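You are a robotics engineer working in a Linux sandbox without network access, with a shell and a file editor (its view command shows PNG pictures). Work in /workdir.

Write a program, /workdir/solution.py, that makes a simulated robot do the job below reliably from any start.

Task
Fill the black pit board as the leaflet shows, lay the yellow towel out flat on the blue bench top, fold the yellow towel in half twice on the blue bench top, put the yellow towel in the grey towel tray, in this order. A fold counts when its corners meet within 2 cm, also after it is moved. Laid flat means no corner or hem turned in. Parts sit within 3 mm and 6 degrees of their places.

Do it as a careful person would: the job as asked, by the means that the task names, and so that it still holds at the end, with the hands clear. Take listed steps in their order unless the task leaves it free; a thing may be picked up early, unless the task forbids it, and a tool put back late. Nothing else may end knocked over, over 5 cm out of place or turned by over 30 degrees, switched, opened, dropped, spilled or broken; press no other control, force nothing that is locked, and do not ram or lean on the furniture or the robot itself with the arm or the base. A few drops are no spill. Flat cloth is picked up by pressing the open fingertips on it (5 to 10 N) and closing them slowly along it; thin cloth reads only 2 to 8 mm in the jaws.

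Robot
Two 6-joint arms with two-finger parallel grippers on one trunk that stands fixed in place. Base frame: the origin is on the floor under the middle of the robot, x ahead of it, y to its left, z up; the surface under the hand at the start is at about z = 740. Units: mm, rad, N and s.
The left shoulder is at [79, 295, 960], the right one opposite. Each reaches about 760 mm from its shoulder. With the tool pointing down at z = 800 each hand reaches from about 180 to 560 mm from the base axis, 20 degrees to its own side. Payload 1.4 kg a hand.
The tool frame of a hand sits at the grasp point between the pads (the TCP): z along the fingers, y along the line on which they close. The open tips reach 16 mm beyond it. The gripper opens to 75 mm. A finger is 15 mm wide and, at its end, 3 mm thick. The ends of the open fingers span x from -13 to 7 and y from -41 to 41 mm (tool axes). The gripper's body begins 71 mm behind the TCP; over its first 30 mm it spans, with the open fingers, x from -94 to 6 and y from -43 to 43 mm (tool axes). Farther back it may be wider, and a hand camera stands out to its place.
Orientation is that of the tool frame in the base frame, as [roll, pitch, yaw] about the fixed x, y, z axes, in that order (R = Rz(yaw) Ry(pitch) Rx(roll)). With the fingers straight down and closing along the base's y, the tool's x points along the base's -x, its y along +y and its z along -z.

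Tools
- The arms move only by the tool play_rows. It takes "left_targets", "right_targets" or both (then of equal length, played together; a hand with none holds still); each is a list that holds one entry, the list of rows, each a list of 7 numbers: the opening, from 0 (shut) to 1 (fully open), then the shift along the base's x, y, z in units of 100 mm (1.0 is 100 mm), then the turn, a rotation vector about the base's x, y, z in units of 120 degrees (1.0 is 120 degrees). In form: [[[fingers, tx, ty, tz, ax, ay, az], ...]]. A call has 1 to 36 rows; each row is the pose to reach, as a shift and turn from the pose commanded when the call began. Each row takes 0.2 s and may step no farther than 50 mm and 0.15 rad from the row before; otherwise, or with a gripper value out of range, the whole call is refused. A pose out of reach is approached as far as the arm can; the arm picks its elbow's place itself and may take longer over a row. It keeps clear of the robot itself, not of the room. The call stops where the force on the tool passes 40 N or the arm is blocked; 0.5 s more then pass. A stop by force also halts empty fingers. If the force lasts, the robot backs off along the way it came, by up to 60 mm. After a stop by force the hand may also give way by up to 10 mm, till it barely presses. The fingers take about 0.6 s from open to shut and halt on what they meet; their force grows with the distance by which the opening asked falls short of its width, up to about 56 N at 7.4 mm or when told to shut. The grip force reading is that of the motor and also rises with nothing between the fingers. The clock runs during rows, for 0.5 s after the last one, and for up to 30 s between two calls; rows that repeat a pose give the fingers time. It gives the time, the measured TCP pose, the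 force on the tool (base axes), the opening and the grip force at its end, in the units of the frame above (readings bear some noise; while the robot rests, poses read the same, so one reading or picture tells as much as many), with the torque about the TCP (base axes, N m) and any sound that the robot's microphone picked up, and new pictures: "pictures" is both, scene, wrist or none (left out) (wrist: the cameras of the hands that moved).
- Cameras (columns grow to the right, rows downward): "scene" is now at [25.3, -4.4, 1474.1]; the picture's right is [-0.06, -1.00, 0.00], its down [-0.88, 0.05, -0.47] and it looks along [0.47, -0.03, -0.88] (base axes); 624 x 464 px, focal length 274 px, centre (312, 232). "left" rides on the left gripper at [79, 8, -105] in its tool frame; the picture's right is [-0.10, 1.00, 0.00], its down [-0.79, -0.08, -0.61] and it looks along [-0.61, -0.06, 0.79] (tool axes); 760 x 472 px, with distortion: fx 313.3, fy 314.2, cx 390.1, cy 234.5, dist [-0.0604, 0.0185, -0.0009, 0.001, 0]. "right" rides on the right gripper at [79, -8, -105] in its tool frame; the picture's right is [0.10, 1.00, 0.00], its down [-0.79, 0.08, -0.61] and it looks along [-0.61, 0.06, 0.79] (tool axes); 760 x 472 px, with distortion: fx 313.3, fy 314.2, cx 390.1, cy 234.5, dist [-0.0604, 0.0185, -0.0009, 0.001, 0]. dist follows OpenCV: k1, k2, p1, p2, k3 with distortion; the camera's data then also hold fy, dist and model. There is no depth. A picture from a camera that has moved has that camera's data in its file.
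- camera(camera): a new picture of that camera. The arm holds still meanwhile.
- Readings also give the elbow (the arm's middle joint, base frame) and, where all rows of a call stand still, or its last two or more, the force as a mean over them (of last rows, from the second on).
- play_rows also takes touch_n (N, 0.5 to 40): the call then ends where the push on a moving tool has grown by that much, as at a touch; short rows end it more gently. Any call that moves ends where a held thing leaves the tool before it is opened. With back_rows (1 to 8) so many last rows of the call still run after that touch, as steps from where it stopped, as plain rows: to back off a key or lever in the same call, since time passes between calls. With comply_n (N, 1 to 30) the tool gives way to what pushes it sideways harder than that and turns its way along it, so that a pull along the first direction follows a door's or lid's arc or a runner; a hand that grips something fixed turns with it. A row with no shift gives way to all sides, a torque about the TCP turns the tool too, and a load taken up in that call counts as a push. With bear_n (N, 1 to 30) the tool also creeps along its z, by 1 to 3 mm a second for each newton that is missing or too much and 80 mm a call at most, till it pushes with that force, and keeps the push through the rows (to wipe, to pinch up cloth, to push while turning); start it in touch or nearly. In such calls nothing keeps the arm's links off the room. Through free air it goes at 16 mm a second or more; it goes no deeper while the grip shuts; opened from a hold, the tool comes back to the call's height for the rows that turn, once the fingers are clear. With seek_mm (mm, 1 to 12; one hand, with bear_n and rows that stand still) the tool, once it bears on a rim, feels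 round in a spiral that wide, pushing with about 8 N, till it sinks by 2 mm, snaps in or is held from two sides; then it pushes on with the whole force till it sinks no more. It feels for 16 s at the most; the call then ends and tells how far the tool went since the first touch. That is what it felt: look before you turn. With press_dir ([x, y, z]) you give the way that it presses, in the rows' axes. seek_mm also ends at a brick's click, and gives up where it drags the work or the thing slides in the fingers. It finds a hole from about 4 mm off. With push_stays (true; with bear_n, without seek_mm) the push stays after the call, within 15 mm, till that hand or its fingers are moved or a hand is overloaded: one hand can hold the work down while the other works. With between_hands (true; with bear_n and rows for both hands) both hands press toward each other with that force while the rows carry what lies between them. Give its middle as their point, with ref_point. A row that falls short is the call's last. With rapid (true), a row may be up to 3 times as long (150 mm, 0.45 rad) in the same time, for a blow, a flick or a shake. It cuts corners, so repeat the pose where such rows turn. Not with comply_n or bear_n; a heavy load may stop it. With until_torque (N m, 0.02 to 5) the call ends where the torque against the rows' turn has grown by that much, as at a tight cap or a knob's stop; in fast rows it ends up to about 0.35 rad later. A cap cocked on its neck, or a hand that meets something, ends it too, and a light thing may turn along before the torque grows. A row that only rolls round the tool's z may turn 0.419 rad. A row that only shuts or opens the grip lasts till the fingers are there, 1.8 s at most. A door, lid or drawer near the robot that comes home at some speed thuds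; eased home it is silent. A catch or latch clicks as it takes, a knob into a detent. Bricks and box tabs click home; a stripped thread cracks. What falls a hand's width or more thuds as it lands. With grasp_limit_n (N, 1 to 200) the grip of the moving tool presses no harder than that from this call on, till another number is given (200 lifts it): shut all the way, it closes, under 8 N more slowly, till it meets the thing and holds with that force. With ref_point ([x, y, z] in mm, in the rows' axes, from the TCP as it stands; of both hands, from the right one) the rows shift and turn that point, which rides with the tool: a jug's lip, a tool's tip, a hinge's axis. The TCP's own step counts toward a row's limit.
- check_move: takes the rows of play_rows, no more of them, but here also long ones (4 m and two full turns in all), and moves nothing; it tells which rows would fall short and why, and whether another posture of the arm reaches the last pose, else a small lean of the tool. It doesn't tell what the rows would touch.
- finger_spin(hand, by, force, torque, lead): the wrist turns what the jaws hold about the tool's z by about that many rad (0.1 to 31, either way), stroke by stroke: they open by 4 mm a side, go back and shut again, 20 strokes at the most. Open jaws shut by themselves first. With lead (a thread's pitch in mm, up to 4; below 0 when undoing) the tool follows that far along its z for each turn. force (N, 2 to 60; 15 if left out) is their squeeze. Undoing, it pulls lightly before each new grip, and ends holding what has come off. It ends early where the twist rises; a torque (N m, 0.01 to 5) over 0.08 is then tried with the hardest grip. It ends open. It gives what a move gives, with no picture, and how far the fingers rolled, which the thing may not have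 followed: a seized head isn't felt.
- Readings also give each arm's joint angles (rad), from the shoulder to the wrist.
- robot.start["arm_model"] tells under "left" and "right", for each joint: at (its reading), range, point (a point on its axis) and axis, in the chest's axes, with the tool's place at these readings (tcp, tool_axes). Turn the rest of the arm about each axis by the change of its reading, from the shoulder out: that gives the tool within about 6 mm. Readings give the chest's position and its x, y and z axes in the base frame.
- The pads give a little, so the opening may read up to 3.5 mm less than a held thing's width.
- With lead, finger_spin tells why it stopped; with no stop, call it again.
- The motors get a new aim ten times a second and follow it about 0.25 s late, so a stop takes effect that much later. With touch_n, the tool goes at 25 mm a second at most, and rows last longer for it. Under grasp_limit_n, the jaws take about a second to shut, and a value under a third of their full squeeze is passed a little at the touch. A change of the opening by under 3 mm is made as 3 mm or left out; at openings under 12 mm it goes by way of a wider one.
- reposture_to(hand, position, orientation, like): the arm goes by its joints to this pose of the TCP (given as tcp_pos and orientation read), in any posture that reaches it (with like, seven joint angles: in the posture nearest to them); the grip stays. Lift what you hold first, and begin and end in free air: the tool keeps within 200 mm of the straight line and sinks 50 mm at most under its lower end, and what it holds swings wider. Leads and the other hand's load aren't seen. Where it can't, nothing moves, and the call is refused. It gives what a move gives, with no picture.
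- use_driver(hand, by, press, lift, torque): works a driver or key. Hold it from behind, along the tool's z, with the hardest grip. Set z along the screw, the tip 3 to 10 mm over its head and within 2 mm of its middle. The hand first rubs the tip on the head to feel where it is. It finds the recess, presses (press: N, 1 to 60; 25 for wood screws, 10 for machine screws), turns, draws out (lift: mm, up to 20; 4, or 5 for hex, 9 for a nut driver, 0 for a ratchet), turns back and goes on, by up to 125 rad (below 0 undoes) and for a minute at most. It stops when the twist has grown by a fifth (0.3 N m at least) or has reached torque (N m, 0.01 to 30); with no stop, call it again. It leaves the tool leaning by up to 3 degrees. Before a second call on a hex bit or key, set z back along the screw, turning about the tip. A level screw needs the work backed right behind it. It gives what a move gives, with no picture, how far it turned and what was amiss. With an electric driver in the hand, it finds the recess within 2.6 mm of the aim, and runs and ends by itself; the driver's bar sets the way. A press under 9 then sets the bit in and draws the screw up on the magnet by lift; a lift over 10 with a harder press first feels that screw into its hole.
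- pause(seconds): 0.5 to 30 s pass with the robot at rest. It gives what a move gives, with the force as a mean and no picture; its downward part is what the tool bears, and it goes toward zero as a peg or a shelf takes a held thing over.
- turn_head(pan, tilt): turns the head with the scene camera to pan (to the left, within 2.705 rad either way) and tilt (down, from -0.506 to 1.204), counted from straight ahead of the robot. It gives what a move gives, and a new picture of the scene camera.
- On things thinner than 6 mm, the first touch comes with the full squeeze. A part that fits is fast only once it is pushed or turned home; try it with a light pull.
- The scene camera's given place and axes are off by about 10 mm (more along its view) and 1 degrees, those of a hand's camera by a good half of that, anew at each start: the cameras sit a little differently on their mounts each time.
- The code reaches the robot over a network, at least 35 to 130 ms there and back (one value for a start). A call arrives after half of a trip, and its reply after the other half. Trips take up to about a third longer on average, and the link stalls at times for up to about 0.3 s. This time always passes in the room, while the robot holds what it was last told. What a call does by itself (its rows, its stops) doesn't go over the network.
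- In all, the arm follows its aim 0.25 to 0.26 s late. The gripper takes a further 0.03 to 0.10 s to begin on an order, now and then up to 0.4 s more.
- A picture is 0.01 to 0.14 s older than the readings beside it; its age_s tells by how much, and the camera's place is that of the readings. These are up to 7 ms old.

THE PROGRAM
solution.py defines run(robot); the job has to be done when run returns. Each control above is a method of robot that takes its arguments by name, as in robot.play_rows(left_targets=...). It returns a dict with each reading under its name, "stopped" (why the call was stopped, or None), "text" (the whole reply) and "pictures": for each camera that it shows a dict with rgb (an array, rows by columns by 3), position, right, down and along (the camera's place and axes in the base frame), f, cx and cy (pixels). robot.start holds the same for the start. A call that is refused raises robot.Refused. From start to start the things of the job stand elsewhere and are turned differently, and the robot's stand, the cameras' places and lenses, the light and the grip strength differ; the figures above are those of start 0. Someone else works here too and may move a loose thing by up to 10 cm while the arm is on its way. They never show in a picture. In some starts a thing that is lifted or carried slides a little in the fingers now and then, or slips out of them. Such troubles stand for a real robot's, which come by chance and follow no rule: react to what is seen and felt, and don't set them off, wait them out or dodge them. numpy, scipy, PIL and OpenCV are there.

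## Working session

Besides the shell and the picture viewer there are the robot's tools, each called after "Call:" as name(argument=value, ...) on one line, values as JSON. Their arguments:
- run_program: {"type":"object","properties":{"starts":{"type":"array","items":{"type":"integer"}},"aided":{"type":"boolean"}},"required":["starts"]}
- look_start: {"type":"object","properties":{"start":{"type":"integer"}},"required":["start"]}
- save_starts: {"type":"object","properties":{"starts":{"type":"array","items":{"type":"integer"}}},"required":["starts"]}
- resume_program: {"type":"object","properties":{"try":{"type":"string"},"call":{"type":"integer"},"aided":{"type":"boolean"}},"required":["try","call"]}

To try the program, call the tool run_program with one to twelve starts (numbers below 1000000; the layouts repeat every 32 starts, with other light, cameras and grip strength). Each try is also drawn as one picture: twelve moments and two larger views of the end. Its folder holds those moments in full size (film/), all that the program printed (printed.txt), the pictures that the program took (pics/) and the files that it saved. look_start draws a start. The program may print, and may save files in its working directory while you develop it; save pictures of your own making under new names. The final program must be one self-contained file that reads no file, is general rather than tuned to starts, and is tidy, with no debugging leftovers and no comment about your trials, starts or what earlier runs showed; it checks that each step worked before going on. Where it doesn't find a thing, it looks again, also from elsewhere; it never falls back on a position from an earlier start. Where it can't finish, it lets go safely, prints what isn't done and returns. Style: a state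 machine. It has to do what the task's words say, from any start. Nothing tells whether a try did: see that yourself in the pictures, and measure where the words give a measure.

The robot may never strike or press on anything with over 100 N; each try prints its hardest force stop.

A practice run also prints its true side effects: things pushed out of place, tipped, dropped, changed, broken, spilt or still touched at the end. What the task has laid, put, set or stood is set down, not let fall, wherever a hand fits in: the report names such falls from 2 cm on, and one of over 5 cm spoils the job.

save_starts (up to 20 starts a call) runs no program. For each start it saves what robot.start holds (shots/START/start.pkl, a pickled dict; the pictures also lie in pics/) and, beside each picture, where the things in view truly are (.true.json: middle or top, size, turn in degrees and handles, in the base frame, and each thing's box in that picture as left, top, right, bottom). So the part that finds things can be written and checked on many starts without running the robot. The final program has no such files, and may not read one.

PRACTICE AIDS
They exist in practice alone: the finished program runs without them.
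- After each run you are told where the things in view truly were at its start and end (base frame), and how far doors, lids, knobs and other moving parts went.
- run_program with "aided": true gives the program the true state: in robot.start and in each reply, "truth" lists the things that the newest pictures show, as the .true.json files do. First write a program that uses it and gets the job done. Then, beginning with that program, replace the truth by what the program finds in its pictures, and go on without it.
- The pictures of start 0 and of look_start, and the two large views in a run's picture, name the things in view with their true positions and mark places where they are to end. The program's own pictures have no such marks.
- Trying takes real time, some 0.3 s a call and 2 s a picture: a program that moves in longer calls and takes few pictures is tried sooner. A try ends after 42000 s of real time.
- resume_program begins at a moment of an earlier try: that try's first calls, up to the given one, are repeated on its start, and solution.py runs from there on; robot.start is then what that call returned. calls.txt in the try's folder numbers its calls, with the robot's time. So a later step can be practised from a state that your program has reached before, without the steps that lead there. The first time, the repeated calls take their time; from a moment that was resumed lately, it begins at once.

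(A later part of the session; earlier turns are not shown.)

```bash
cd /workdir; wc -l src/*; ls runs | tail -15
```

```text
   109 src/10_geometry.py
    52 src/20_kinematics.py
   257 src/30_vision.py
   204 src/40_models.py
   251 src/45_finding.py
   115 src/47_towel_sight.py
   256 src/50_arms.py
   229 src/60_moving.py
   458 src/70_parts.py
   234 src/75_strokes.py
   331 src/80_towel.py
   221 src/90_job.py
  2717 total
039_start404
039_start409
039_start411
040_start419
040_start420
040_start421
040_start424
040_start425
040_start427
040_start430
040_start435
040_start436
040_start438
040_start442
040_start445
```

```bash
cd /workdir; cat src/80_towel.py
```

```text
# ---------------------------------------------------------------- handling the towel

CORNER = Manner(openings=(44, 8), rolls=(9, 9), lean=22, bite=(EMPTY, 11), release=30, free=True)
HEM = Manner(openings=(44, 8), rolls=(9, 9), lean=12, bite=(EMPTY, 6.8), release=26)
END = Manner(openings=(44, 8), rolls=(9, 9), lean=25, bite=(3.2, 12), release=26)
STACK = Manner(openings=(56, 16), rolls=(15, 32), lean=15, bite=(6.5, 20), release=34)
WALL = Manner(openings=(36, 36), rolls=(0, 0), lean=10, bite=(0.8, 8), release=24)

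# Paths of the fingertips on which hanging cloth is laid without tucking under, as (distance, height): the distance
# counts from where the held hem is to lie, towards the rest of the cloth.
DRAWING_OUT = ((365, 298), (312, 272), (222, 200), (112, 95), (50, 32), (28, 14))
REVERSING = ((-5, 298), (12, 268), (72, 252), (125, 203), (190, 115), (240, 50), (255, 18))
FOLD_LAYING = ((-45, 298), (-28, 268), (30, 252), (82, 202), (125, 138), (100, 100), (56, 62), (35, 26), (33, 16))
FOLD_ROLL = -27
USUAL_FACING = rad(-150)
INSET = 15

# Where the upper corners go in the first fold, from the lower ones (ahead, left). They are set aside because they
# become the inner layer, which has the shorter way round the second fold.
CORNER_OFFSETS = np.array([[1.5, 6.5, 0], [-11.5, 6.5, 0]])
DRAWING_HEIGHT = 52
DRAWING_ROLLS = (32, 16, 0, 0, 0, 0, 0, 0)

Place = collections.namedtuple("Place", "cost middle turn")


def square(middle, turn, side=SHEET):
    """A square's corners, anticlockwise from the near left one."""
    return middle + side / 2 * np.array([[-1, 1, 0], [-1, -1, 0], [1, -1, 0], [1, 1, 0]]) @ rz(turn).T


def strip_of(sheet, setback, sidestep):
    """The corners of the strip that a sheet gives, when its hems come to lie so far behind and beside the near one."""
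    left = unit(sheet[0] - sheet[1])
    ahead = np.cross(left, UP)
    hems = (sheet[0] + sheet[1]) / 2 + setback * ahead + sidestep * left
    return hems + SHEET / 2 * np.array([left, -left, ahead - left, ahead + left])


def curve(*controls):
    """Points along a cubic Bezier curve, and its bearing at each."""
    t = np.array([0, 0.1, 0.25, 0.4, 0.55, 0.7, 0.82, 0.92, 1])[:, None]
    a, b, c, d = controls
    first, second = ((1 - t) ** 2 * p + 2 * t * (1 - t) * q + t**2 * r for p, q, r in ((a, b, c), (b, c, d)))
    return first + t * (second - first), np.array([bearing(way) for way in second - first])


def is_flat(towel, slack=0):
    sides = norm(sides_of(towel.quad()), axis=1)
    return towel.area > SHEET * (SHEET - 5 - slack) and towel.flaw() < 12 and abs(sides - SHEET).max() < 10 + slack


def is_strip(towel):
    sides = norm(sides_of(towel.quad()), axis=1) - np.array([1, 0.5, 1, 0.5]) * SHEET
    return 0.48 < towel.area / SHEET**2 < 0.54 and towel.flaw() < 18 and abs(sides).max() < 16


def is_stack(towel, slack=0):
    sides = norm(sides_of(towel.quad()), axis=1)
    fills = 0.23 < towel.area / SHEET**2 < 0.31 + slack / 500
    return fills and towel.flaw() < 16 + slack and abs(sides - 154).max() < 19 + slack


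def lies_in(tray, towel):
    return (abs(apply(inv(tray.T), towel.rim)[:, :2]) < [122, 117]).all()


class Folder:
    """Plans the two folds and the way into the tray.

    The first fold leaves a strip with its open side towards the robot. The second carries the strip's right end over
    to the left one, so that the stack's closed nose faces the tray.
    """

    def __init__(self, stroker):
        self.stroker, self.scene, self.arms = stroker, stroker.scene, stroker.arms

    def first_fold(self, hem, goal):
        """The Route for letting the sheet hang by the ends of its near hem, and laying it down double up to a goal."""
        left = unit(hem[0] - hem[1])
        ahead, strokes = np.cross(left, UP), {}
        for hand, corner, end in zip(("left", "right"), hem, goal):
            inset = -INSET * SIDE[hand] * left
            stops = scoop(corner + inset, -ahead, HEM)
            points = [stops[1].point + s * ahead + UP * z for s, z in ((30, 110), (40, 220))]
            points += [end + inset + s * ahead + UP * z for s, z in FOLD_LAYING]
            strokes[self.arms[hand]] = [(0, stops + [Stop(point, stops[0].heading, rad(FOLD_ROLL)) for point in points])]
        return self.stroker.plan(strokes, HEM)

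    def see_corners(self, towel, guesses):
        """The ends of the towel's near hem, if they lie square and a hem's length apart; else None."""
        ends = [towel and towel.corner(guess, bearing(guesses[0] - guesses[1])) for guess in guesses]
        found = all(end is not None for end in ends) and -20 < norm(ends[0] - ends[1]) - SHEET < 10
        return np.array(ends) if found else None

    def fold(self, strip):
        """Make the first fold. Once its lower half lies, the head sees where the held corners have to go."""
        stroker, sheet = self.stroker, self.scene.towel.quad()
        hem, goal = self.see_corners(self.scene.towel, sheet[:2]), strip[:2]
        paths = stroker.pinch(self.first_fold(sheet[:2] if hem is None else hem, goal), HEM)
        for attempt in range(3):
            stroker.carry(part_of(paths, 2 if attempt else 0, 3), 0.6, rest=2)
            stroker.carry(part_of(paths, 3, 7), 0.5)
            lower = self.see_corners(Patch.seen(stroker.rig.head_view(), *self.scene.bounds()), goal)
            if lower is not None:
                shifts = lower - goal + CORNER_OFFSETS @ rz(bearing(lower[0] - lower[1]) - math.pi / 2).T
                closing = {arm: [shifted(T, d) for T in paths[arm][7:]] for arm, d in zip(paths, shifts)}
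                return stroker.lay(closing, HEM)
        raise Trouble("the towel's lower half does not lie straight")

    def second_fold(self, strip):
        """The Route for carrying the strip's right end over onto the left one, after drawing it aside if need be."""
        lead, other = (strip[1] + strip[2]) / 2, (strip[0] + strip[3]) / 2
        along, choices = unit(other - lead), []
        taking = scoop(lead, -along, END)
        start, goal = at_height(taking[1].point, BENCH), other - 42 * along + 2 * unit(strip[0] - strip[3])
        for roll, draw in ((55, 0), (45, 0), (35, 0), (45, 50), (35, 50), (35, 100), (35, 150)):
            stops = [Stop(start - draw * along + UP * 22, taking[0].heading, taking[1].roll)] * (draw > 0)
            for angle in np.radians([35, 70, 110, 145, 180]):
                point = start + (goal - start) * (1 - math.cos(angle)) / 2 - draw * along
                height = 7 + 100 * math.sin(angle) + 4.5 * angle
                stops.append(Stop(point + UP * height, taking[0].heading, min(rad(roll), 0.4 * angle)))
            choices.append(((55 - roll) / 5 + draw / 15, taking + stops))
        return self.stroker.solo(choices, END)

    def stowing(self, stack):
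        """The Route for taking the stack by its nose and drawing it over the rim into the tray.

        The stack trails and never hangs, and the upright hand leaves its upper layers slack: so they do not shift.
        """
        outward, start = unit(np.cross(sides_of(stack)[1], UP)), stack.mean(0)
        taking = scoop((stack[1] + stack[2]) / 2, outward, STACK)
        (tips, heading, _), (middle, turn), choices = taking[1], self.scene.tray.spot(), []
        lead, direct = (tips - start) @ outward, bearing(middle - start)
        for quarter, askew, steering in itertools.product((-1, 0, 1), (0, -10, 10, -20, 20), (1, 0.6, 0.2)):
            swing = wrap(turn - direct, math.pi / 2) + quarter * math.pi / 2 + rad(askew)
            final, ease = level(direct + swing), norm(middle - start) / 3
            track, bearings = curve(start, start + ease * outward, middle - ease * final, middle + 5 * final)
            turns = wrap(bearings - bearing(outward))
            turns += (1 - steering) * (np.linspace(0, turns[-1], len(turns)) - turns)
            heights = np.r_[0, np.full(len(turns) - 3, DRAWING_HEIGHT), 40, 20]
            points = track + lead * np.array([level(way) for way in bearings]) + np.outer(heights, UP)
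            stops = taking + list(map(Stop, points[1:], heading + turns[1:], -np.radians(DRAWING_ROLLS)))
            if abs(swing) < rad(70):
                choices.append((abs(swing) * 1.5 + abs(askew) / 15 + 1.5 * (1 - steering), stops))
        return self.stroker.solo(choices, STACK)

    def finishing(self, strip):
        """What the second fold and the way into the tray cost together."""
        fold, middles = self.second_fold(strip), (strip + strip[[1, 0, 3, 2]]) / 2
        stack = np.array([strip[0], middles[1], middles[2], strip[3]])
        with self.scene.tray.supposed(shifted(self.scene.tray.T, self.scene.way_home())):
            stow = fold and self.stowing(stack)
        return 3 * fold.cost + stow.cost if stow else math.inf

    def scheme(self, sheet):
        """The best (cost, strip) for folding a sheet that lies flat, or None."""
        ground, choices = Ground(self.scene, self.scene.things(self.scene.heap)), []
        for setback, sidestep in itertools.product(range(0, 149, 30), range(-120, 121, 40)):
            strip = strip_of(sheet, setback, sidestep)
            room = ground.room(strip.mean(0), bearing(strip[0] - strip[1]), SHEET, SHEET / 2)
            remoteness = abs(strip[:2, 0].mean() - 335)
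            if remoteness < 65 and (room > 20 or not sidestep):
                choices.append((remoteness / 50 + abs(sidestep) / 120, strip))

        def effort(choice):
            later = self.finishing(choice[1])
            first = later < math.inf and self.first_fold(sheet[:2], choice[1][:2])
            return (first.cost + later) / 3 if first else math.inf

        return least_costly(choices, effort)


class Spreader:
    """Makes room for the towel and lays it out flat."""

    def __init__(self, folder):
        self.folder, self.stroker, self.scene, self.arms = folder, folder.stroker, folder.scene, folder.arms
        self.mover, self.rig = self.stroker.mover, self.stroker.rig

    def places(self, count):
        """Some places with room for the spread towel, the best first."""
        ground, found, distinct = Ground(self.scene, self.scene.things(self.scene.heap)), [], []
        middles = np.array([[x, y, BENCH] for x in range(375, 520, 10) for y in range(-300, 301, 10)], float)
        for turn in np.radians(range(-30, 31, 10)):
            room = ground.room(middles, turn, SHEET, SHEET)
            runway = ground.room(middles + 50 * level(turn), turn, SHEET, SHEET)
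            costs = abs(middles - [435, 0, BENCH]) @ [0.01, 0.006, 0] + abs(turn) * 2
            costs += np.maximum(0, 35 - room) / 10 + np.maximum(0, 10 - runway) / 40
            found += [Place(cost, middle, turn) for cost, middle in zip(costs[room > 14], middles[room > 14])]
        for place in sorted(found, key=lambda place: place.cost):
            unlike = (norm(place.middle - other.middle) + 100 * abs(place.turn - other.turn) for other in distinct)
            if len(distinct) < count and all(difference > 35 for difference in unlike):
                distinct.append(place)
        return distinct

    def make_room(self):
        """The best place for the spread towel, and the shift by which the tray has to make way for that."""
        tray, choices, rated = self.scene.tray, [], []
        others = Ground(self.scene, self.scene.things(tray))
        for shift in [np.array([x, y, 0.0]) for x in (0, 30, 60, -60, -120) for y in range(0, -181, -30)]:
            with tray.supposed(shifted(tray.T, shift)):
                if not shift.any() or others.room(*tray.spot(), 226, 216) > 0:
                    effort = 2.5 * shift.any() + abs(shift) @ [0.02, 0.008, 0]
                    choices += [(place.cost + effort, place, shift) for place in self.places(2 if shift.any() else 6)]
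        for cost, place, shift in sorted(choices, key=lambda choice: choice[0]):
            if len(rated) < 10 and all(cost < total for total, *_ in rated) and (not shift.any() or self.tray_slide(shift)):
                with tray.supposed(shifted(tray.T, shift)):
                    scheme = self.folder.scheme(square(place.middle, place.turn))
                rated += [(cost + scheme[0] / 2, place, shift)] if scheme else []
        if not rated:
            raise Trouble("there is no room to spread the towel")
        return cheapest(rated)[1:]

    def is_free(self, place):
        return Ground(self.scene, self.scene.things(self.scene.heap)).room(place.middle, place.turn, SHEET, SHEET) > 8

    def make_way(self, stack):
        """The shift of the tray after which the stack can be drawn in, if possible its way home; or None."""
        tray, home = self.scene.tray, self.scene.way_home()
        others = Ground(self.scene, self.scene.things(tray))
        nearer = [np.array([x, y, 0.0]) for x in (0, -40, -80, -120) for y in (0, 40, -40, 80)]
        for shift in [home] * int(norm(home) > 20) + sorted(nearer, key=norm):
            with tray.supposed(shifted(tray.T, shift)):
                suits = (not shift.any() or others.room(*tray.spot(), 226, 216) > 0) and self.folder.stowing(stack)
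            if suits and (not shift.any() or self.tray_slide(shift)):
                return shift
        return None

    def tray_slide(self, shift):
        """The Route for sliding the tray by one of its walls, or None."""
        (middle, turn), choices = self.scene.tray.spot(), []
        for k, half in enumerate((111.5, 106.5, 111.5, 106.5)):
            outward = turn + k * math.pi / 2
            point = middle + half * level(outward) + UP * 9
            choices.append((0, [Stop(point + share * shift, outward + math.pi / 2) for share in (0, 0, 0.5, 1)]))
        return self.stroker.solo(choices, WALL, (self.scene.tray,))

    def slide_tray(self, shift):
        """Take the tray by a wall and slide it over the bench."""
        route = self.tray_slide(shift)
        if not route:
            raise Trouble("the tray is out of reach")
        ((arm, path),) = route.paths.items()
        arm.opening = WALL.openings[0]
        self.mover.travel(arm, shifted(path[0], UP * 45), margin=20)
        for height in (22, 6, 0):
            self.rig.settle({arm: shifted(path[0], UP * height)}, tries=1, speed=0.3)
        self.stroker.pinching = route.paths
        self.rig.grip({arm: 0})
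        if arm.width > WALL.bite[0]:
            self.scene.tray_touched = True
            self.rig.straight({arm: shifted(arm.true(arm.aim), shift)}, 0.25, rest=1)
        self.stroker.release(WALL.release)

    def holds(self, k, natural=0):
        """Ways of scooping up a tip of the rim, as (cost, two stops); the natural one is square to a hem."""
        tip, inward, holds = self.scene.towel.rim[k], self.scene.towel.inward(k), []
        for angle in (-45, -22, 0, 22, 45):
            outward = rz(rad(angle)) @ -inward
            stops = scoop(tip + 19 * inward + 14 / math.cos(rad(45 - abs(angle))) * outward, outward, CORNER)
            if self.scene.towel.depth(stops[1].point) > 4:
                holds.append((abs(angle - natural) / 22, stops))
        return holds

    def spreading(self, first, last, hands, laying, place):
        """The Route for taking the ends of a hem with these hands, letting the towel hang and laying it down."""
        towel, ahead, strokes = self.scene.towel, level(place.turn), {}
        laying = [place.middle + (s - SHEET / 2) * ahead + UP * z for s, z in laying]
        halfway = at_height((towel.rim[first] + towel.rim[last] + 2 * laying[0]) / 4, BENCH + 230)
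        for hand, k, other, sense in zip(hands, (first, last), (last, first), (1, -1)):
            chord, hem = towel.rim[other] - towel.rim[k], bearing(towel.inward(k)) - sense * math.pi / 4
            across = level(place.turn - SIDE[hand] * math.pi / 2)
            swing = wrap(bearing(across) - bearing(chord))
            if abs(swing) > rad(125):
                return None
            spin, strokes[self.arms[hand]] = swing + wrap(bearing(chord) - hem), []
            for cost, stops in self.holds(k, 45 * sense):
                (point, heading, _), final = stops[1], stops[1].heading + spin
                half, roll = SHEET / 2 - 2 - (point - towel.rim[k]) @ level(hem), level(final + math.pi / 2) @ ahead / 3
                slack = (SHEET - norm(chord)) / 4 + 8
                stops += [Stop(point + UP * 110, heading)]
                stops += [Stop(halfway - (half - slack) * rz(-swing / 2) @ across, final - spin / 2, roll / 2)]
                stops += [Stop(middle - half * across, final, roll) for middle in laying]
                strokes[self.arms[hand]].append((cost + abs(swing) / 2, stops))
        return self.stroker.plan(strokes, CORNER)

    def spread(self, laying, place):
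        """Lay the towel out by two corners of a hem; tells whether any were within reach."""
        hems = self.scene.towel.hems(USUAL_FACING)
        for _, a, b in [hem for hem in hems[:4] if hem[0] < hems[0][0] + 1.5]:
            route = cheapest(self.spreading(a, b, hands, laying, place) for hands in itertools.permutations(SIDE))
            if route:
                paths = self.stroker.pinch(route, CORNER)
                self.stroker.carry(part_of(paths, 0, 3), 0.6, rest=2)
                self.stroker.carry(part_of(paths, 3), 0.5)
                self.stroker.release(CORNER.release)
                return True
        return False

    def drag(self, pulls):
        """Pull the towel in the best of some ways, each given as (cost, index on the rim, point to pull it to)."""
        towel, choices = self.scene.towel, []
        for cost, k, goal in pulls:
            pull = unit(goal - towel.rim[k])
            spin = np.clip(wrap(bearing(-pull) - bearing(towel.inward(k))), -1, 1) * (towel.depth(goal) < 0)
            for extra, stops in self.holds(k):
                start, heading, _ = stops[1]
                points = [start + UP * 45, (start + goal) / 2 + UP * 55, goal - 35 * pull + UP * 22, goal + UP * 14]
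                stops += [Stop(point, heading + share * spin) for point, share in zip(points, (0, 0.6, 1, 1))]
                choices.append((cost + extra, stops))
        self.stroker.carry(self.stroker.pinch(self.stroker.solo(choices, CORNER), CORNER), 0.5)
        self.stroker.release(CORNER.release)

    def uncover(self, part, attempt):
        """Turn the towel's rim back from a part; if the part has not been seen, from each side in turn."""
        towel = self.scene.towel
        if not towel:
            raise Trouble(f"the {part.name} is nowhere to be seen")
        spot = towel.middle + 150 * level(attempt * rad(170)) if part.T is None else part.spot()[0]
        aside = 100 * unit(towel.middle - spot) + UP * 22
        distances = norm(towel.rim - spot, axis=1)
        self.drag([(distances[k] / 12, k, towel.rim[k] + aside) for k in np.argsort(distances)[:80:4]])

    def draw_near(self, place):
        """Pull the towel by a hem's nearer end to the near side of its place."""
        towel = self.scene.towel
        ends = [min(hem[1:], key=lambda k: towel.rim[k, 0]) for hem in towel.hems(USUAL_FACING)[:1]]
        tips = [(norm(towel.rim[k] - place.middle + [150, 0, 0]) / 50 + 8 * (k not in ends), k) for k in towel.tips()]
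        goals = [((70 - y) / 80, place.middle + rz(place.turn) @ [-115, y, 0]) for y in (70, 30, -10)]
        self.drag([(cost + surcharge, k, goal) for (cost, k), (surcharge, goal) in itertools.product(tips, goals)])
```

```bash
cd /workdir; cat src/90_job.py src/75_strokes.py
```

```text
# ---------------------------------------------------------------- the job as a state machine

SETBACKS_ALLOWED = 16
STROKES_ALLOWED = 30
UNCOVERINGS_ALLOWED = 5
MISHAPS = (Trouble, ArithmeticError, LookupError, ValueError, cv2.error)


class Job:
    """Each state does one step and gives the state that follows; the next one begins by checking that step."""

    def __init__(self, robot):
        self.rig, self.scene = Rig(robot), Scene()
        self.mover = Mover(self.rig, self.scene)
        self.handler, self.stroker = Handler(self.mover), Stroker(self.mover)
        self.folder = Folder(self.stroker)
        self.spreader = Spreader(self.folder)
        self.arms = self.rig.arms
        self.stage = self.get_ready
        self.setbacks = self.uncoverings = self.strokes = self.drawings = self.folds = 0
        self.part = self.place = None
        self.stowed = False

    def run(self):
        state = self.stage
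        while state:
            try:
                state = state()
            except MISHAPS as mishap:
                print(f"Setback: {mishap}.")
                self.setbacks += 1
                self.mover.misses += 1
                state = self.recover if self.setbacks <= SETBACKS_ALLOWED else self.give_up

    def must_find(self, view, thing):
        fit = self.scene.find(view, thing, least=0.5)
        if not fit:
            raise Trouble(f"the {thing.name} is not to be seen")
        return fit.T

    def survey(self):
        """Look at all things from the head."""
        self.mover.park()
        scene, view = self.scene, self.rig.head_view()
        if scene.board.T is None:
            scene.board.T = self.must_find(view, scene.board)
        else:
            seen = scene.find(view, scene.board, scene.board.spot()[0], least=0.5)
            if seen and norm(seen.T[:2, 3] - scene.board.T[:2, 3]) > 10:
                scene.board.T = seen.T
        scene.find_leaflet(view)
        scene.find_towel(view)
        scene.note_tray(self.must_find(view, scene.tray))
        scene.glimpse(view, [part for part in scene.parts if part.seat is None])

    def align_head(self):
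        """Correct the head camera's pose by the bench top and the robot's deck."""
        self.rig.head_error = np.eye(4)
        view = self.rig.head_view()
        self.rig.head_error = inv(view.T) @ self.scene.find_bench(view)

    def get_ready(self):
        self.mover.park()
        self.rig.call("turn_head", pan=0.06 * math.sin(-2 * self.setbacks), tilt=1.05 - 0.02 * (self.setbacks % 3))
        for arm in self.arms.values():
            find_mount(self.rig, arm)
        self.scene.board.T = None
        self.align_head()
        self.survey()
        return self.calibrate_arms

    def calibrate_arms(self):
        board, tray = self.scene.board, self.scene.tray
        for hand, views in (("right", ((tray, 4), (board, 4))), ("left", ((board, 6),))):
            arm = self.arms[hand]
            calibrate(arm, [seen for thing, count in views for seen in sightings(self.mover, arm, thing, count)])
            self.mover.travel(arm, parked(hand), rest=0)
        self.stage = self.find_part
        return self.stage

    def find_part(self):
        self.part = next((part for part in self.scene.parts if part.seat is None), None)
        if not self.part:
            return self.check_board
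        found = self.handler.locate(self.part, self.handler.picker(self.part))
        if (not found or self.handler.is_covered(self.part)) and self.uncoverings < UNCOVERINGS_ALLOWED:
            return self.uncover_part
        if not found:
            return self.give_up
        return self.right_part if self.part.has_fallen() else self.seat_part

    def right_part(self):
        self.handler.set_upright(self.part)
        return self.find_part

    def uncover_part(self):
        self.uncoverings += 1
        self.spreader.uncover(self.part, self.uncoverings)
        self.survey()
        return self.find_part

    def seat_part(self):
        self.handler.seat(self.handler.fetch(self.part))
        self.mover.misses = 0
        return self.find_part

    def check_board(self):
        for part in self.handler.astray(self.scene.seated()):
            part.seat = part.T = None
        if len(self.scene.seated()) < len(self.scene.parts):
            self.stage = self.find_part
            raise Trouble("a part is not in its place")
        self.stage = self.finish if self.stowed else self.see_towel
        return self.stage

    def see_towel(self):
        """Check the last step by the towel's shape, and choose the next."""
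        self.survey()
        towel = self.scene.towel
        if not towel:
            raise Trouble("the towel is not to be seen")
        self.strokes += 1
        if self.strokes > STROKES_ALLOWED:
            return self.give_up
        if self.folds == 2 and lies_in(self.scene.tray, towel) and is_stack(towel, slack=12):
            return self.put_tray_back
        if self.folds == 2 and is_stack(towel):
            return self.stow
        if self.folds == 1 and is_strip(towel):
            return self.fold_again
        self.folds = 0
        flat = is_flat(towel, slack=7 * (self.drawings > 1))
        return self.fold if flat and self.folder.scheme(towel.quad()) else self.lay_out

    def lay_out(self):
        """Draw the towel out towards the robot. Where that leaves the held hem tucked in, change ends first."""
        if not self.place or not self.spreader.is_free(self.place):
            self.place, shift = self.spreader.make_room()
            if shift.any():
                self.spreader.slide_tray(shift)
                return self.see_towel
        tucked = self.drawings > (self.scene.towel.area > 0.955 * SHEET**2)
        if self.spreader.spread(REVERSING if tucked else DRAWING_OUT, self.place):
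            self.drawings = 0 if tucked else self.drawings + 1
        else:
            self.spreader.draw_near(self.place)
            self.drawings = 0
        return self.see_towel

    def fold(self):
        self.folder.fold(self.folder.scheme(self.scene.towel.quad())[1])
        self.folds, self.drawings = 1, 0
        return self.see_towel

    def fold_again(self):
        route = self.folder.second_fold(self.scene.towel.quad())
        if not route:
            return self.lay_out
        self.stroker.stroke(route, END)
        self.folds = 2
        return self.see_towel

    def stow(self):
        stack = self.scene.towel.quad()
        shift = self.spreader.make_way(stack)
        if shift is None:
            return self.lay_out
        if shift.any():
            self.spreader.slide_tray(shift)
        else:
            paths = self.stroker.pinch(self.folder.stowing(stack), STACK)
            self.scene.tray_touched = True
            self.stroker.lay(paths, STACK)
        return self.see_towel

    def put_tray_back(self):
        if norm(self.scene.way_home()) > 20:
            self.spreader.slide_tray(self.scene.way_home())
            return self.see_towel
        self.stowed = True
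        return self.check_board

    def finish(self):
        self.mover.park()
        print("The board is filled, and the folded towel lies in the tray.")

    def recover(self):
        """Put down what the hands hold, look at everything anew and take up the stage again."""
        self.free_hands()
        if self.stage not in (self.get_ready, self.see_towel):
            self.survey()
        return self.stage

    def free_hands(self):
        self.stroker.set_down()
        for arm in self.arms.values():
            if arm.held and arm.width < arm.held.width - 5:
                arm.held = None
        holding = [arm for arm in self.arms.values() if arm.held]
        if len(holding) == 2:
            self.rig.grip({holding[0]: holding[0].width + 2 * PLAY}, grasp_limit_n=200)
            holding.pop(0).held = None
        for arm in holding:
            self.handler.put_aside(arm)
        self.rig.grip({arm: 50 for arm in self.arms.values()}, grasp_limit_n=200)

    def give_up(self):
        """Let go safely and tell what is left."""
        for step in (self.free_hands, self.mover.park):
            try:
                step()
            except MISHAPS as mishap:
                print(f"Could not get clear: {mishap}.")
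        undone = [f"the {part.name} is not on the board" for part in self.scene.parts if part.seat is None]
        undone += ["the towel is not folded twice"] * (self.folds < 2)
        undone += ["the towel is not in the tray, or the tray is not back in its place"] * (not self.stowed)
        print(f"Not done: {'; '.join(undone or ['the last check'])}.")


def run(robot):
    Job(robot).run()
# ---------------------------------------------------------------- strokes: pinching the cloth and carrying it

PINCH_LEANS = {-30: 0, -15: 0, 0: 0, 15: 0, 25: 0, 35: 0.2, 42: 1.2}  # the wrist yields when it presses aslant
CARRY_STYLES = np.array(list(itertools.product(range(-60, 61, 12), (*PINCH_LEANS, 52, 65), range(-45, 46, 15))))
WITHDRAWAL = pose([0, 0, -45])
EMPTY = 1.0  # jaws that read less than this hold nothing

Stop = collections.namedtuple("Stop", "point heading roll", defaults=(0.0,))
Route = collections.namedtuple("Route", "cost paths")


class Manner(typing.NamedTuple):
    """How to make a stroke. Between its first two stops the jaws close on the bench. Angles are in degrees."""

    openings: tuple  # at these two stops
    rolls: tuple  # likewise
    lean: float
    bite: tuple  # the least and the most that the jaws may read with the right layers between them
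    release: float  # the opening for letting go
    free: bool = False  # whether the hand may turn and tilt as suits the arm, once it holds


def tips_at(point, heading, lean, roll=0.0):
    """The tool pose that has the foremost edge of the fingertips at a point."""
    turn = rz(heading) @ rx(roll) @ ry(math.pi - lean)
    return pose(point, turn) @ pose([-6.5 * np.clip(lean / rad(15), -0.85, 1), 0, -16.2])


def skid(arm, T):
    """How far the fingertips slide outwards when they bear on the bench, because the joints are soft."""
    return 3.0 * give_of(arm.hand, arm.angles_at(T)) * [1, 1, 0]


def scoop(edge, outward, manner):
    """The first two stops for taking an edge: one finger pins the cloth, the other sweeps it up from outside."""

    def half_span(opening, roll):
        return opening / 2 * (UP * math.sin(roll) - outward * math.cos(roll))

    jaws = list(zip(manner.openings, np.radians(manner.rolls)))
    pin = edge + 8 * outward + UP + 2 * half_span(*jaws[0])
    return [Stop(pin - half_span(opening, roll), bearing(outward) - math.pi / 2, -roll) for opening, roll in jaws]


def cheapest(routes):
    return min(filter(None, routes), key=lambda route: route[0], default=None)


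def part_of(paths, first, last=None):
    return {arm: path[first:last] for arm, path in paths.items()}


class Ground:
    """A map of how far each spot of the bench top lies from things, from the edges and from the head's blind zone."""

    CELL, LOW = 3.0, np.array([100.0, -900.0])

    def __init__(self, scene, things):
        x, y = np.mgrid[0:300, 0:600] * self.CELL + self.LOW[:, None, None]
        low, high = scene.bounds()
        free = ((x > max(low[0] - 6, 180)) & (x < high[0]) & (y > low[1]) & (y < high[1])).astype(np.uint8)
        for solids, T in things:
            cells = self.cells(apply(T, np.vstack([solid.points for solid in solids])))
            cv2.fillConvexPoly(free, cv2.convexHull(cells[:, ::-1].astype(np.int32)), 0)
        self.map = self.CELL * (cv2.distanceTransform(free, cv2.DIST_L2, 5) - cv2.distanceTransform(1 - free, cv2.DIST_L2, 5))

    def cells(self, points):
        return np.clip(((points[..., :2] - self.LOW) / self.CELL).round().astype(int), 0, [299, 599])

    def room(self, middles, turn, length, width):
        """The least clearance round rectangles whose length lies along a direction."""
        share = np.linspace(-0.5, 0.5, 16)
        rim = np.array([(s * length, e * width, 0) for a in share for b in (-0.5, 0.5) for s, e in ((a, b), (b, a))])
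        cells = self.cells(np.asarray(middles)[..., None, :] + rim @ rz(turn).T)
        return self.map[cells[..., 0], cells[..., 1]].min(-1)


class Stroker:
    """Finds hand poses for the stops of a stroke, and makes the stroke."""

    def __init__(self, mover):
        self.mover, self.rig, self.scene, self.arms = mover, mover.rig, mover.scene, mover.arms
        self.pinching = {}

    def route(self, arm, stops, manner, mate=None, but=()):
        """The cheapest Route of an arm through some stops, clear of the other arm's balls at each; or None."""
        clearance = self.mover.room(arm, self.scene.heap, *but, other=False)

        def pose_at(k, style):
            point, heading, roll = stops[k]
            roll = roll * math.copysign(1, 90 - style[0]) + rad(style[2])
            return tips_at(point, heading + rad(style[0]), rad(style[1]), roll)

        def awkwardness(style, first, last):
            cost = 0.0
            if any(strain(arm, pose_at(k, style)) == math.inf for k in range(first, last + 1)):
                return math.inf
            for k in range(first, last + 1):
                T, width = pose_at(k, style), manner.release if k else manner.openings[0]
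                poses = [T] + [shifted(T, UP * 45)] * (k == 0) + [T @ WITHDRAWAL] * (k == len(stops) - 1)
                apart = gap_between(arm.balls(T, width), mate[k]) - ARMS_APART if mate else math.inf
                room = min(apart, *(clearance(P, width, True) for P in poses))
                cost += (max(strain(arm, P) for P in poses) + crowding(room - 5)) / (3 if k else 1)
            return cost

        def styles_for(side):
            fixed = 2 if manner.free else len(stops)
            leans = [(c + 0.03 * abs(lean - manner.lean), np.array([side, lean, 0])) for lean, c in PINCH_LEANS.items()]
            leans = [(c + self.mover.whim(pose_at(0, style)), style) for c, style in leans]
            best = least_costly(leans, lambda choice: awkwardness(choice[1], 0, fixed - 1))
            if not best:
                return None
            cost, styles = best[0], [best[1]] * fixed
            options = CARRY_STYLES + [side, 0, 0]
            for k in range(fixed, len(stops)):
                changes = (norm(options - styles[-1], axis=1) / 70) ** 2
                twists = (norm(options - styles[0], axis=1) / 55) ** 2 * (k / len(stops)) ** 4
                best = least_costly(zip(changes + twists, options), lambda choice: awkwardness(choice[1], k, k))
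                if not best:
                    return None
                cost, styles = cost + best[0], styles + [best[1]]
            return cost, styles

        best = cheapest(map(styles_for, (0, 180)))
        return best and Route(best[0], {arm: [pose_at(k, style) for k, style in enumerate(best[1])]})

    def plan(self, strokes, manner, but=()):
        """The cheapest Route for one or two arms, each with some (cost, stops) to choose from; or None."""
        whole, mate = Route(0.0, {}), None
        for arm, choices in strokes.items():
            best = None
            for cost, stops in sorted(choices, key=lambda choice: choice[0]):
                route = (not best or cost < best.cost) and self.route(arm, stops, manner, mate, but)
                best = cheapest([best, route and Route(cost + route.cost, route.paths)])
            if not best:
                return None
            whole = Route(whole.cost + best.cost, whole.paths | best.paths)
            mate = [arm.balls(T, manner.openings[0]) for T in best.paths[arm]]
        return whole

    def solo(self, choices, manner, but=()):
        """The cheapest Route for either arm alone, or None."""
        return cheapest(self.plan({arm: choices}, manner, but) for arm in self.arms.values())

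    def displacement(self, arm, point, reach=60):
        """How far the towel's rim round a point lies from where the head saw it, by the hand's picture; or None."""
        view, slack, cell = self.rig.hand_view(arm), 10, 2.5
        plan = Plan(view, point - reach, point + reach, BENCH + 4, cell)
        free = unhidden(view, view.things + gripper(self.mover.other(arm).T, self.mover.other(arm).width))
        valid = ((plan.of(free) > 0.5) & plan.seen).astype(np.float32)
        seen = plan.of(yellow(view).astype(np.float32)) > 0.5
        expected = np.zeros(np.array(valid.shape) + 2 * slack, np.float32)
        cells = (self.scene.towel.rim[:, :2] - plan.low) / cell + slack
        cv2.fillPoly(expected, [(cells[:, ::-1] * 16).round().astype(np.int32)], 1, shift=4)
        wrong = cv2.matchTemplate(expected, valid * (1 - 2 * seen).astype(np.float32), cv2.TM_CCORR) + (valid * seen).sum()
        shifts = -cell * (np.moveaxis(np.indices(wrong.shape), 0, 2) - slack)
        k = np.unravel_index((wrong + 0.1 * (shifts**2).sum(2)).argmin(), wrong.shape)
        return np.r_[shifts[k], 0], wrong[k] / (valid.sum() + 100)

    def approach(self, goals, manner):
        """Bring the open fingertips to just over their places, and see that the towel still lies there."""
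        for k, (arm, T) in enumerate(goals.items()):
            arm.opening = manner.openings[0]
            self.mover.travel(arm, shifted(T, UP * 45), margin=18, but=(self.scene.heap,), alone=k == 0)
        for arm, T in goals.items():
            shift, mismatch = self.displacement(arm, T[:3, 3])
            if norm(shift) > 20 or mismatch > 0.25:
                raise Trouble("the towel is not where it was seen")
        for height in (20, 11):
            self.rig.settle({arm: shifted(T, UP * height) for arm, T in goals.items()}, tries=1)

    def sweep_shut(self, paths, manner):
        """Close the jaws on the bench from the first pose of each path to the second, and then shut them."""
        rows = {}
        for arm, (start, end, *_) in paths.items():
            lag = arm.true(arm.aim)[:3, 3] - start[:3, 3]
            shifts = lag - np.outer([0.4, 0.8, 1, 1, 1, 1, 1], skid(arm, start))
            rows[arm] = [arm.reading_at(shifted(T, shift)) for T, shift in zip(line(start, end, 7), shifts)]
            arm.opening = manner.openings[1]
        widths = np.linspace(*manner.openings, 8)[1:]
        self.rig.send(rows, {arm: widths for arm in paths}, bear_n=5, press_dir=[0, 0, -1])
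        self.rig.grip({arm: 0 for arm in paths}, bear_n=5, press_dir=[0, 0, -1])

    def pinch(self, route, manner):
        """Take the towel at the start of a Route and raise it a little; gives the rest of its paths."""
        if not route:
            raise Trouble("the towel is out of reach")
        paths = route.paths
        self.approach({arm: path[0] for arm, path in paths.items()}, manner)
        self.pinching = paths
        self.rig.press(paths, 5, 5)
        self.sweep_shut(paths, manner)
        bitten = all(manner.bite[0] < arm.width < manner.bite[1] for arm in paths)
        self.rig.lift({arm: UP * 35 + skid(arm, path[0]) for arm, path in paths.items()})
        if not bitten or any(arm.width < EMPTY for arm in paths):
            self.release(manner.openings[0])
            raise Trouble("a pinch has not taken the layers it should")
        return part_of(paths, 2)

    def carry(self, paths, speed=0.4, rest=0):
        """Follow paths in step, by straight lines."""
        lines = {arm: [T for A, B in zip([arm.T] + path, path) for T in line(A, B, 4)] for arm, path in paths.items()}
        if self.rig.play(lines, speed, rest, trust=0.7) or any(arm.width < EMPTY for arm in paths):
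            raise Trouble("the towel has slipped or caught on something")

    def lay(self, paths, manner):
        """Carry the cloth to just the place where the paths end, and let it go."""
        self.carry(paths)
        self.rig.settle({arm: path[-1] for arm, path in paths.items()}, tries=1, speed=0.3)
        self.release(manner.release)

    def stroke(self, route, manner):
        self.lay(self.pinch(route, manner), manner)

    def set_down(self):
        """End a stroke that went wrong: at its end if the cloth has slipped, else back where it began."""
        if self.pinching:
            passed = max(np.argmin([strides(arm.T, T) for T in path]) for arm, path in self.pinching.items())
            way = 1 if any(arm.width < EMPTY for arm in self.pinching) else -1
            paths = {arm: [shifted(T, UP * 10) for T in path[passed::way]] for arm, path in self.pinching.items()}
            try:
                self.rig.play(paths, 0.4, trust=1.0)
            finally:
                self.release(40)

    def release(self, opening):
        """Open the jaws and draw the fingers out of the cloth."""
        arms, self.pinching = self.pinching, {}
        self.rig.grip({arm: opening for arm in arms}, 2)
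        paths = {}
        for arm in arms:
            free = within_reach(arm, arm.T, shifted(arm.T @ WITHDRAWAL, UP * 5))
            paths[arm] = line(arm.T, free, 4) + line(free, within_reach(arm, free, shifted(free, UP * 40)), 4)
        self.rig.play(paths, 0.3, trust=1.0)
```

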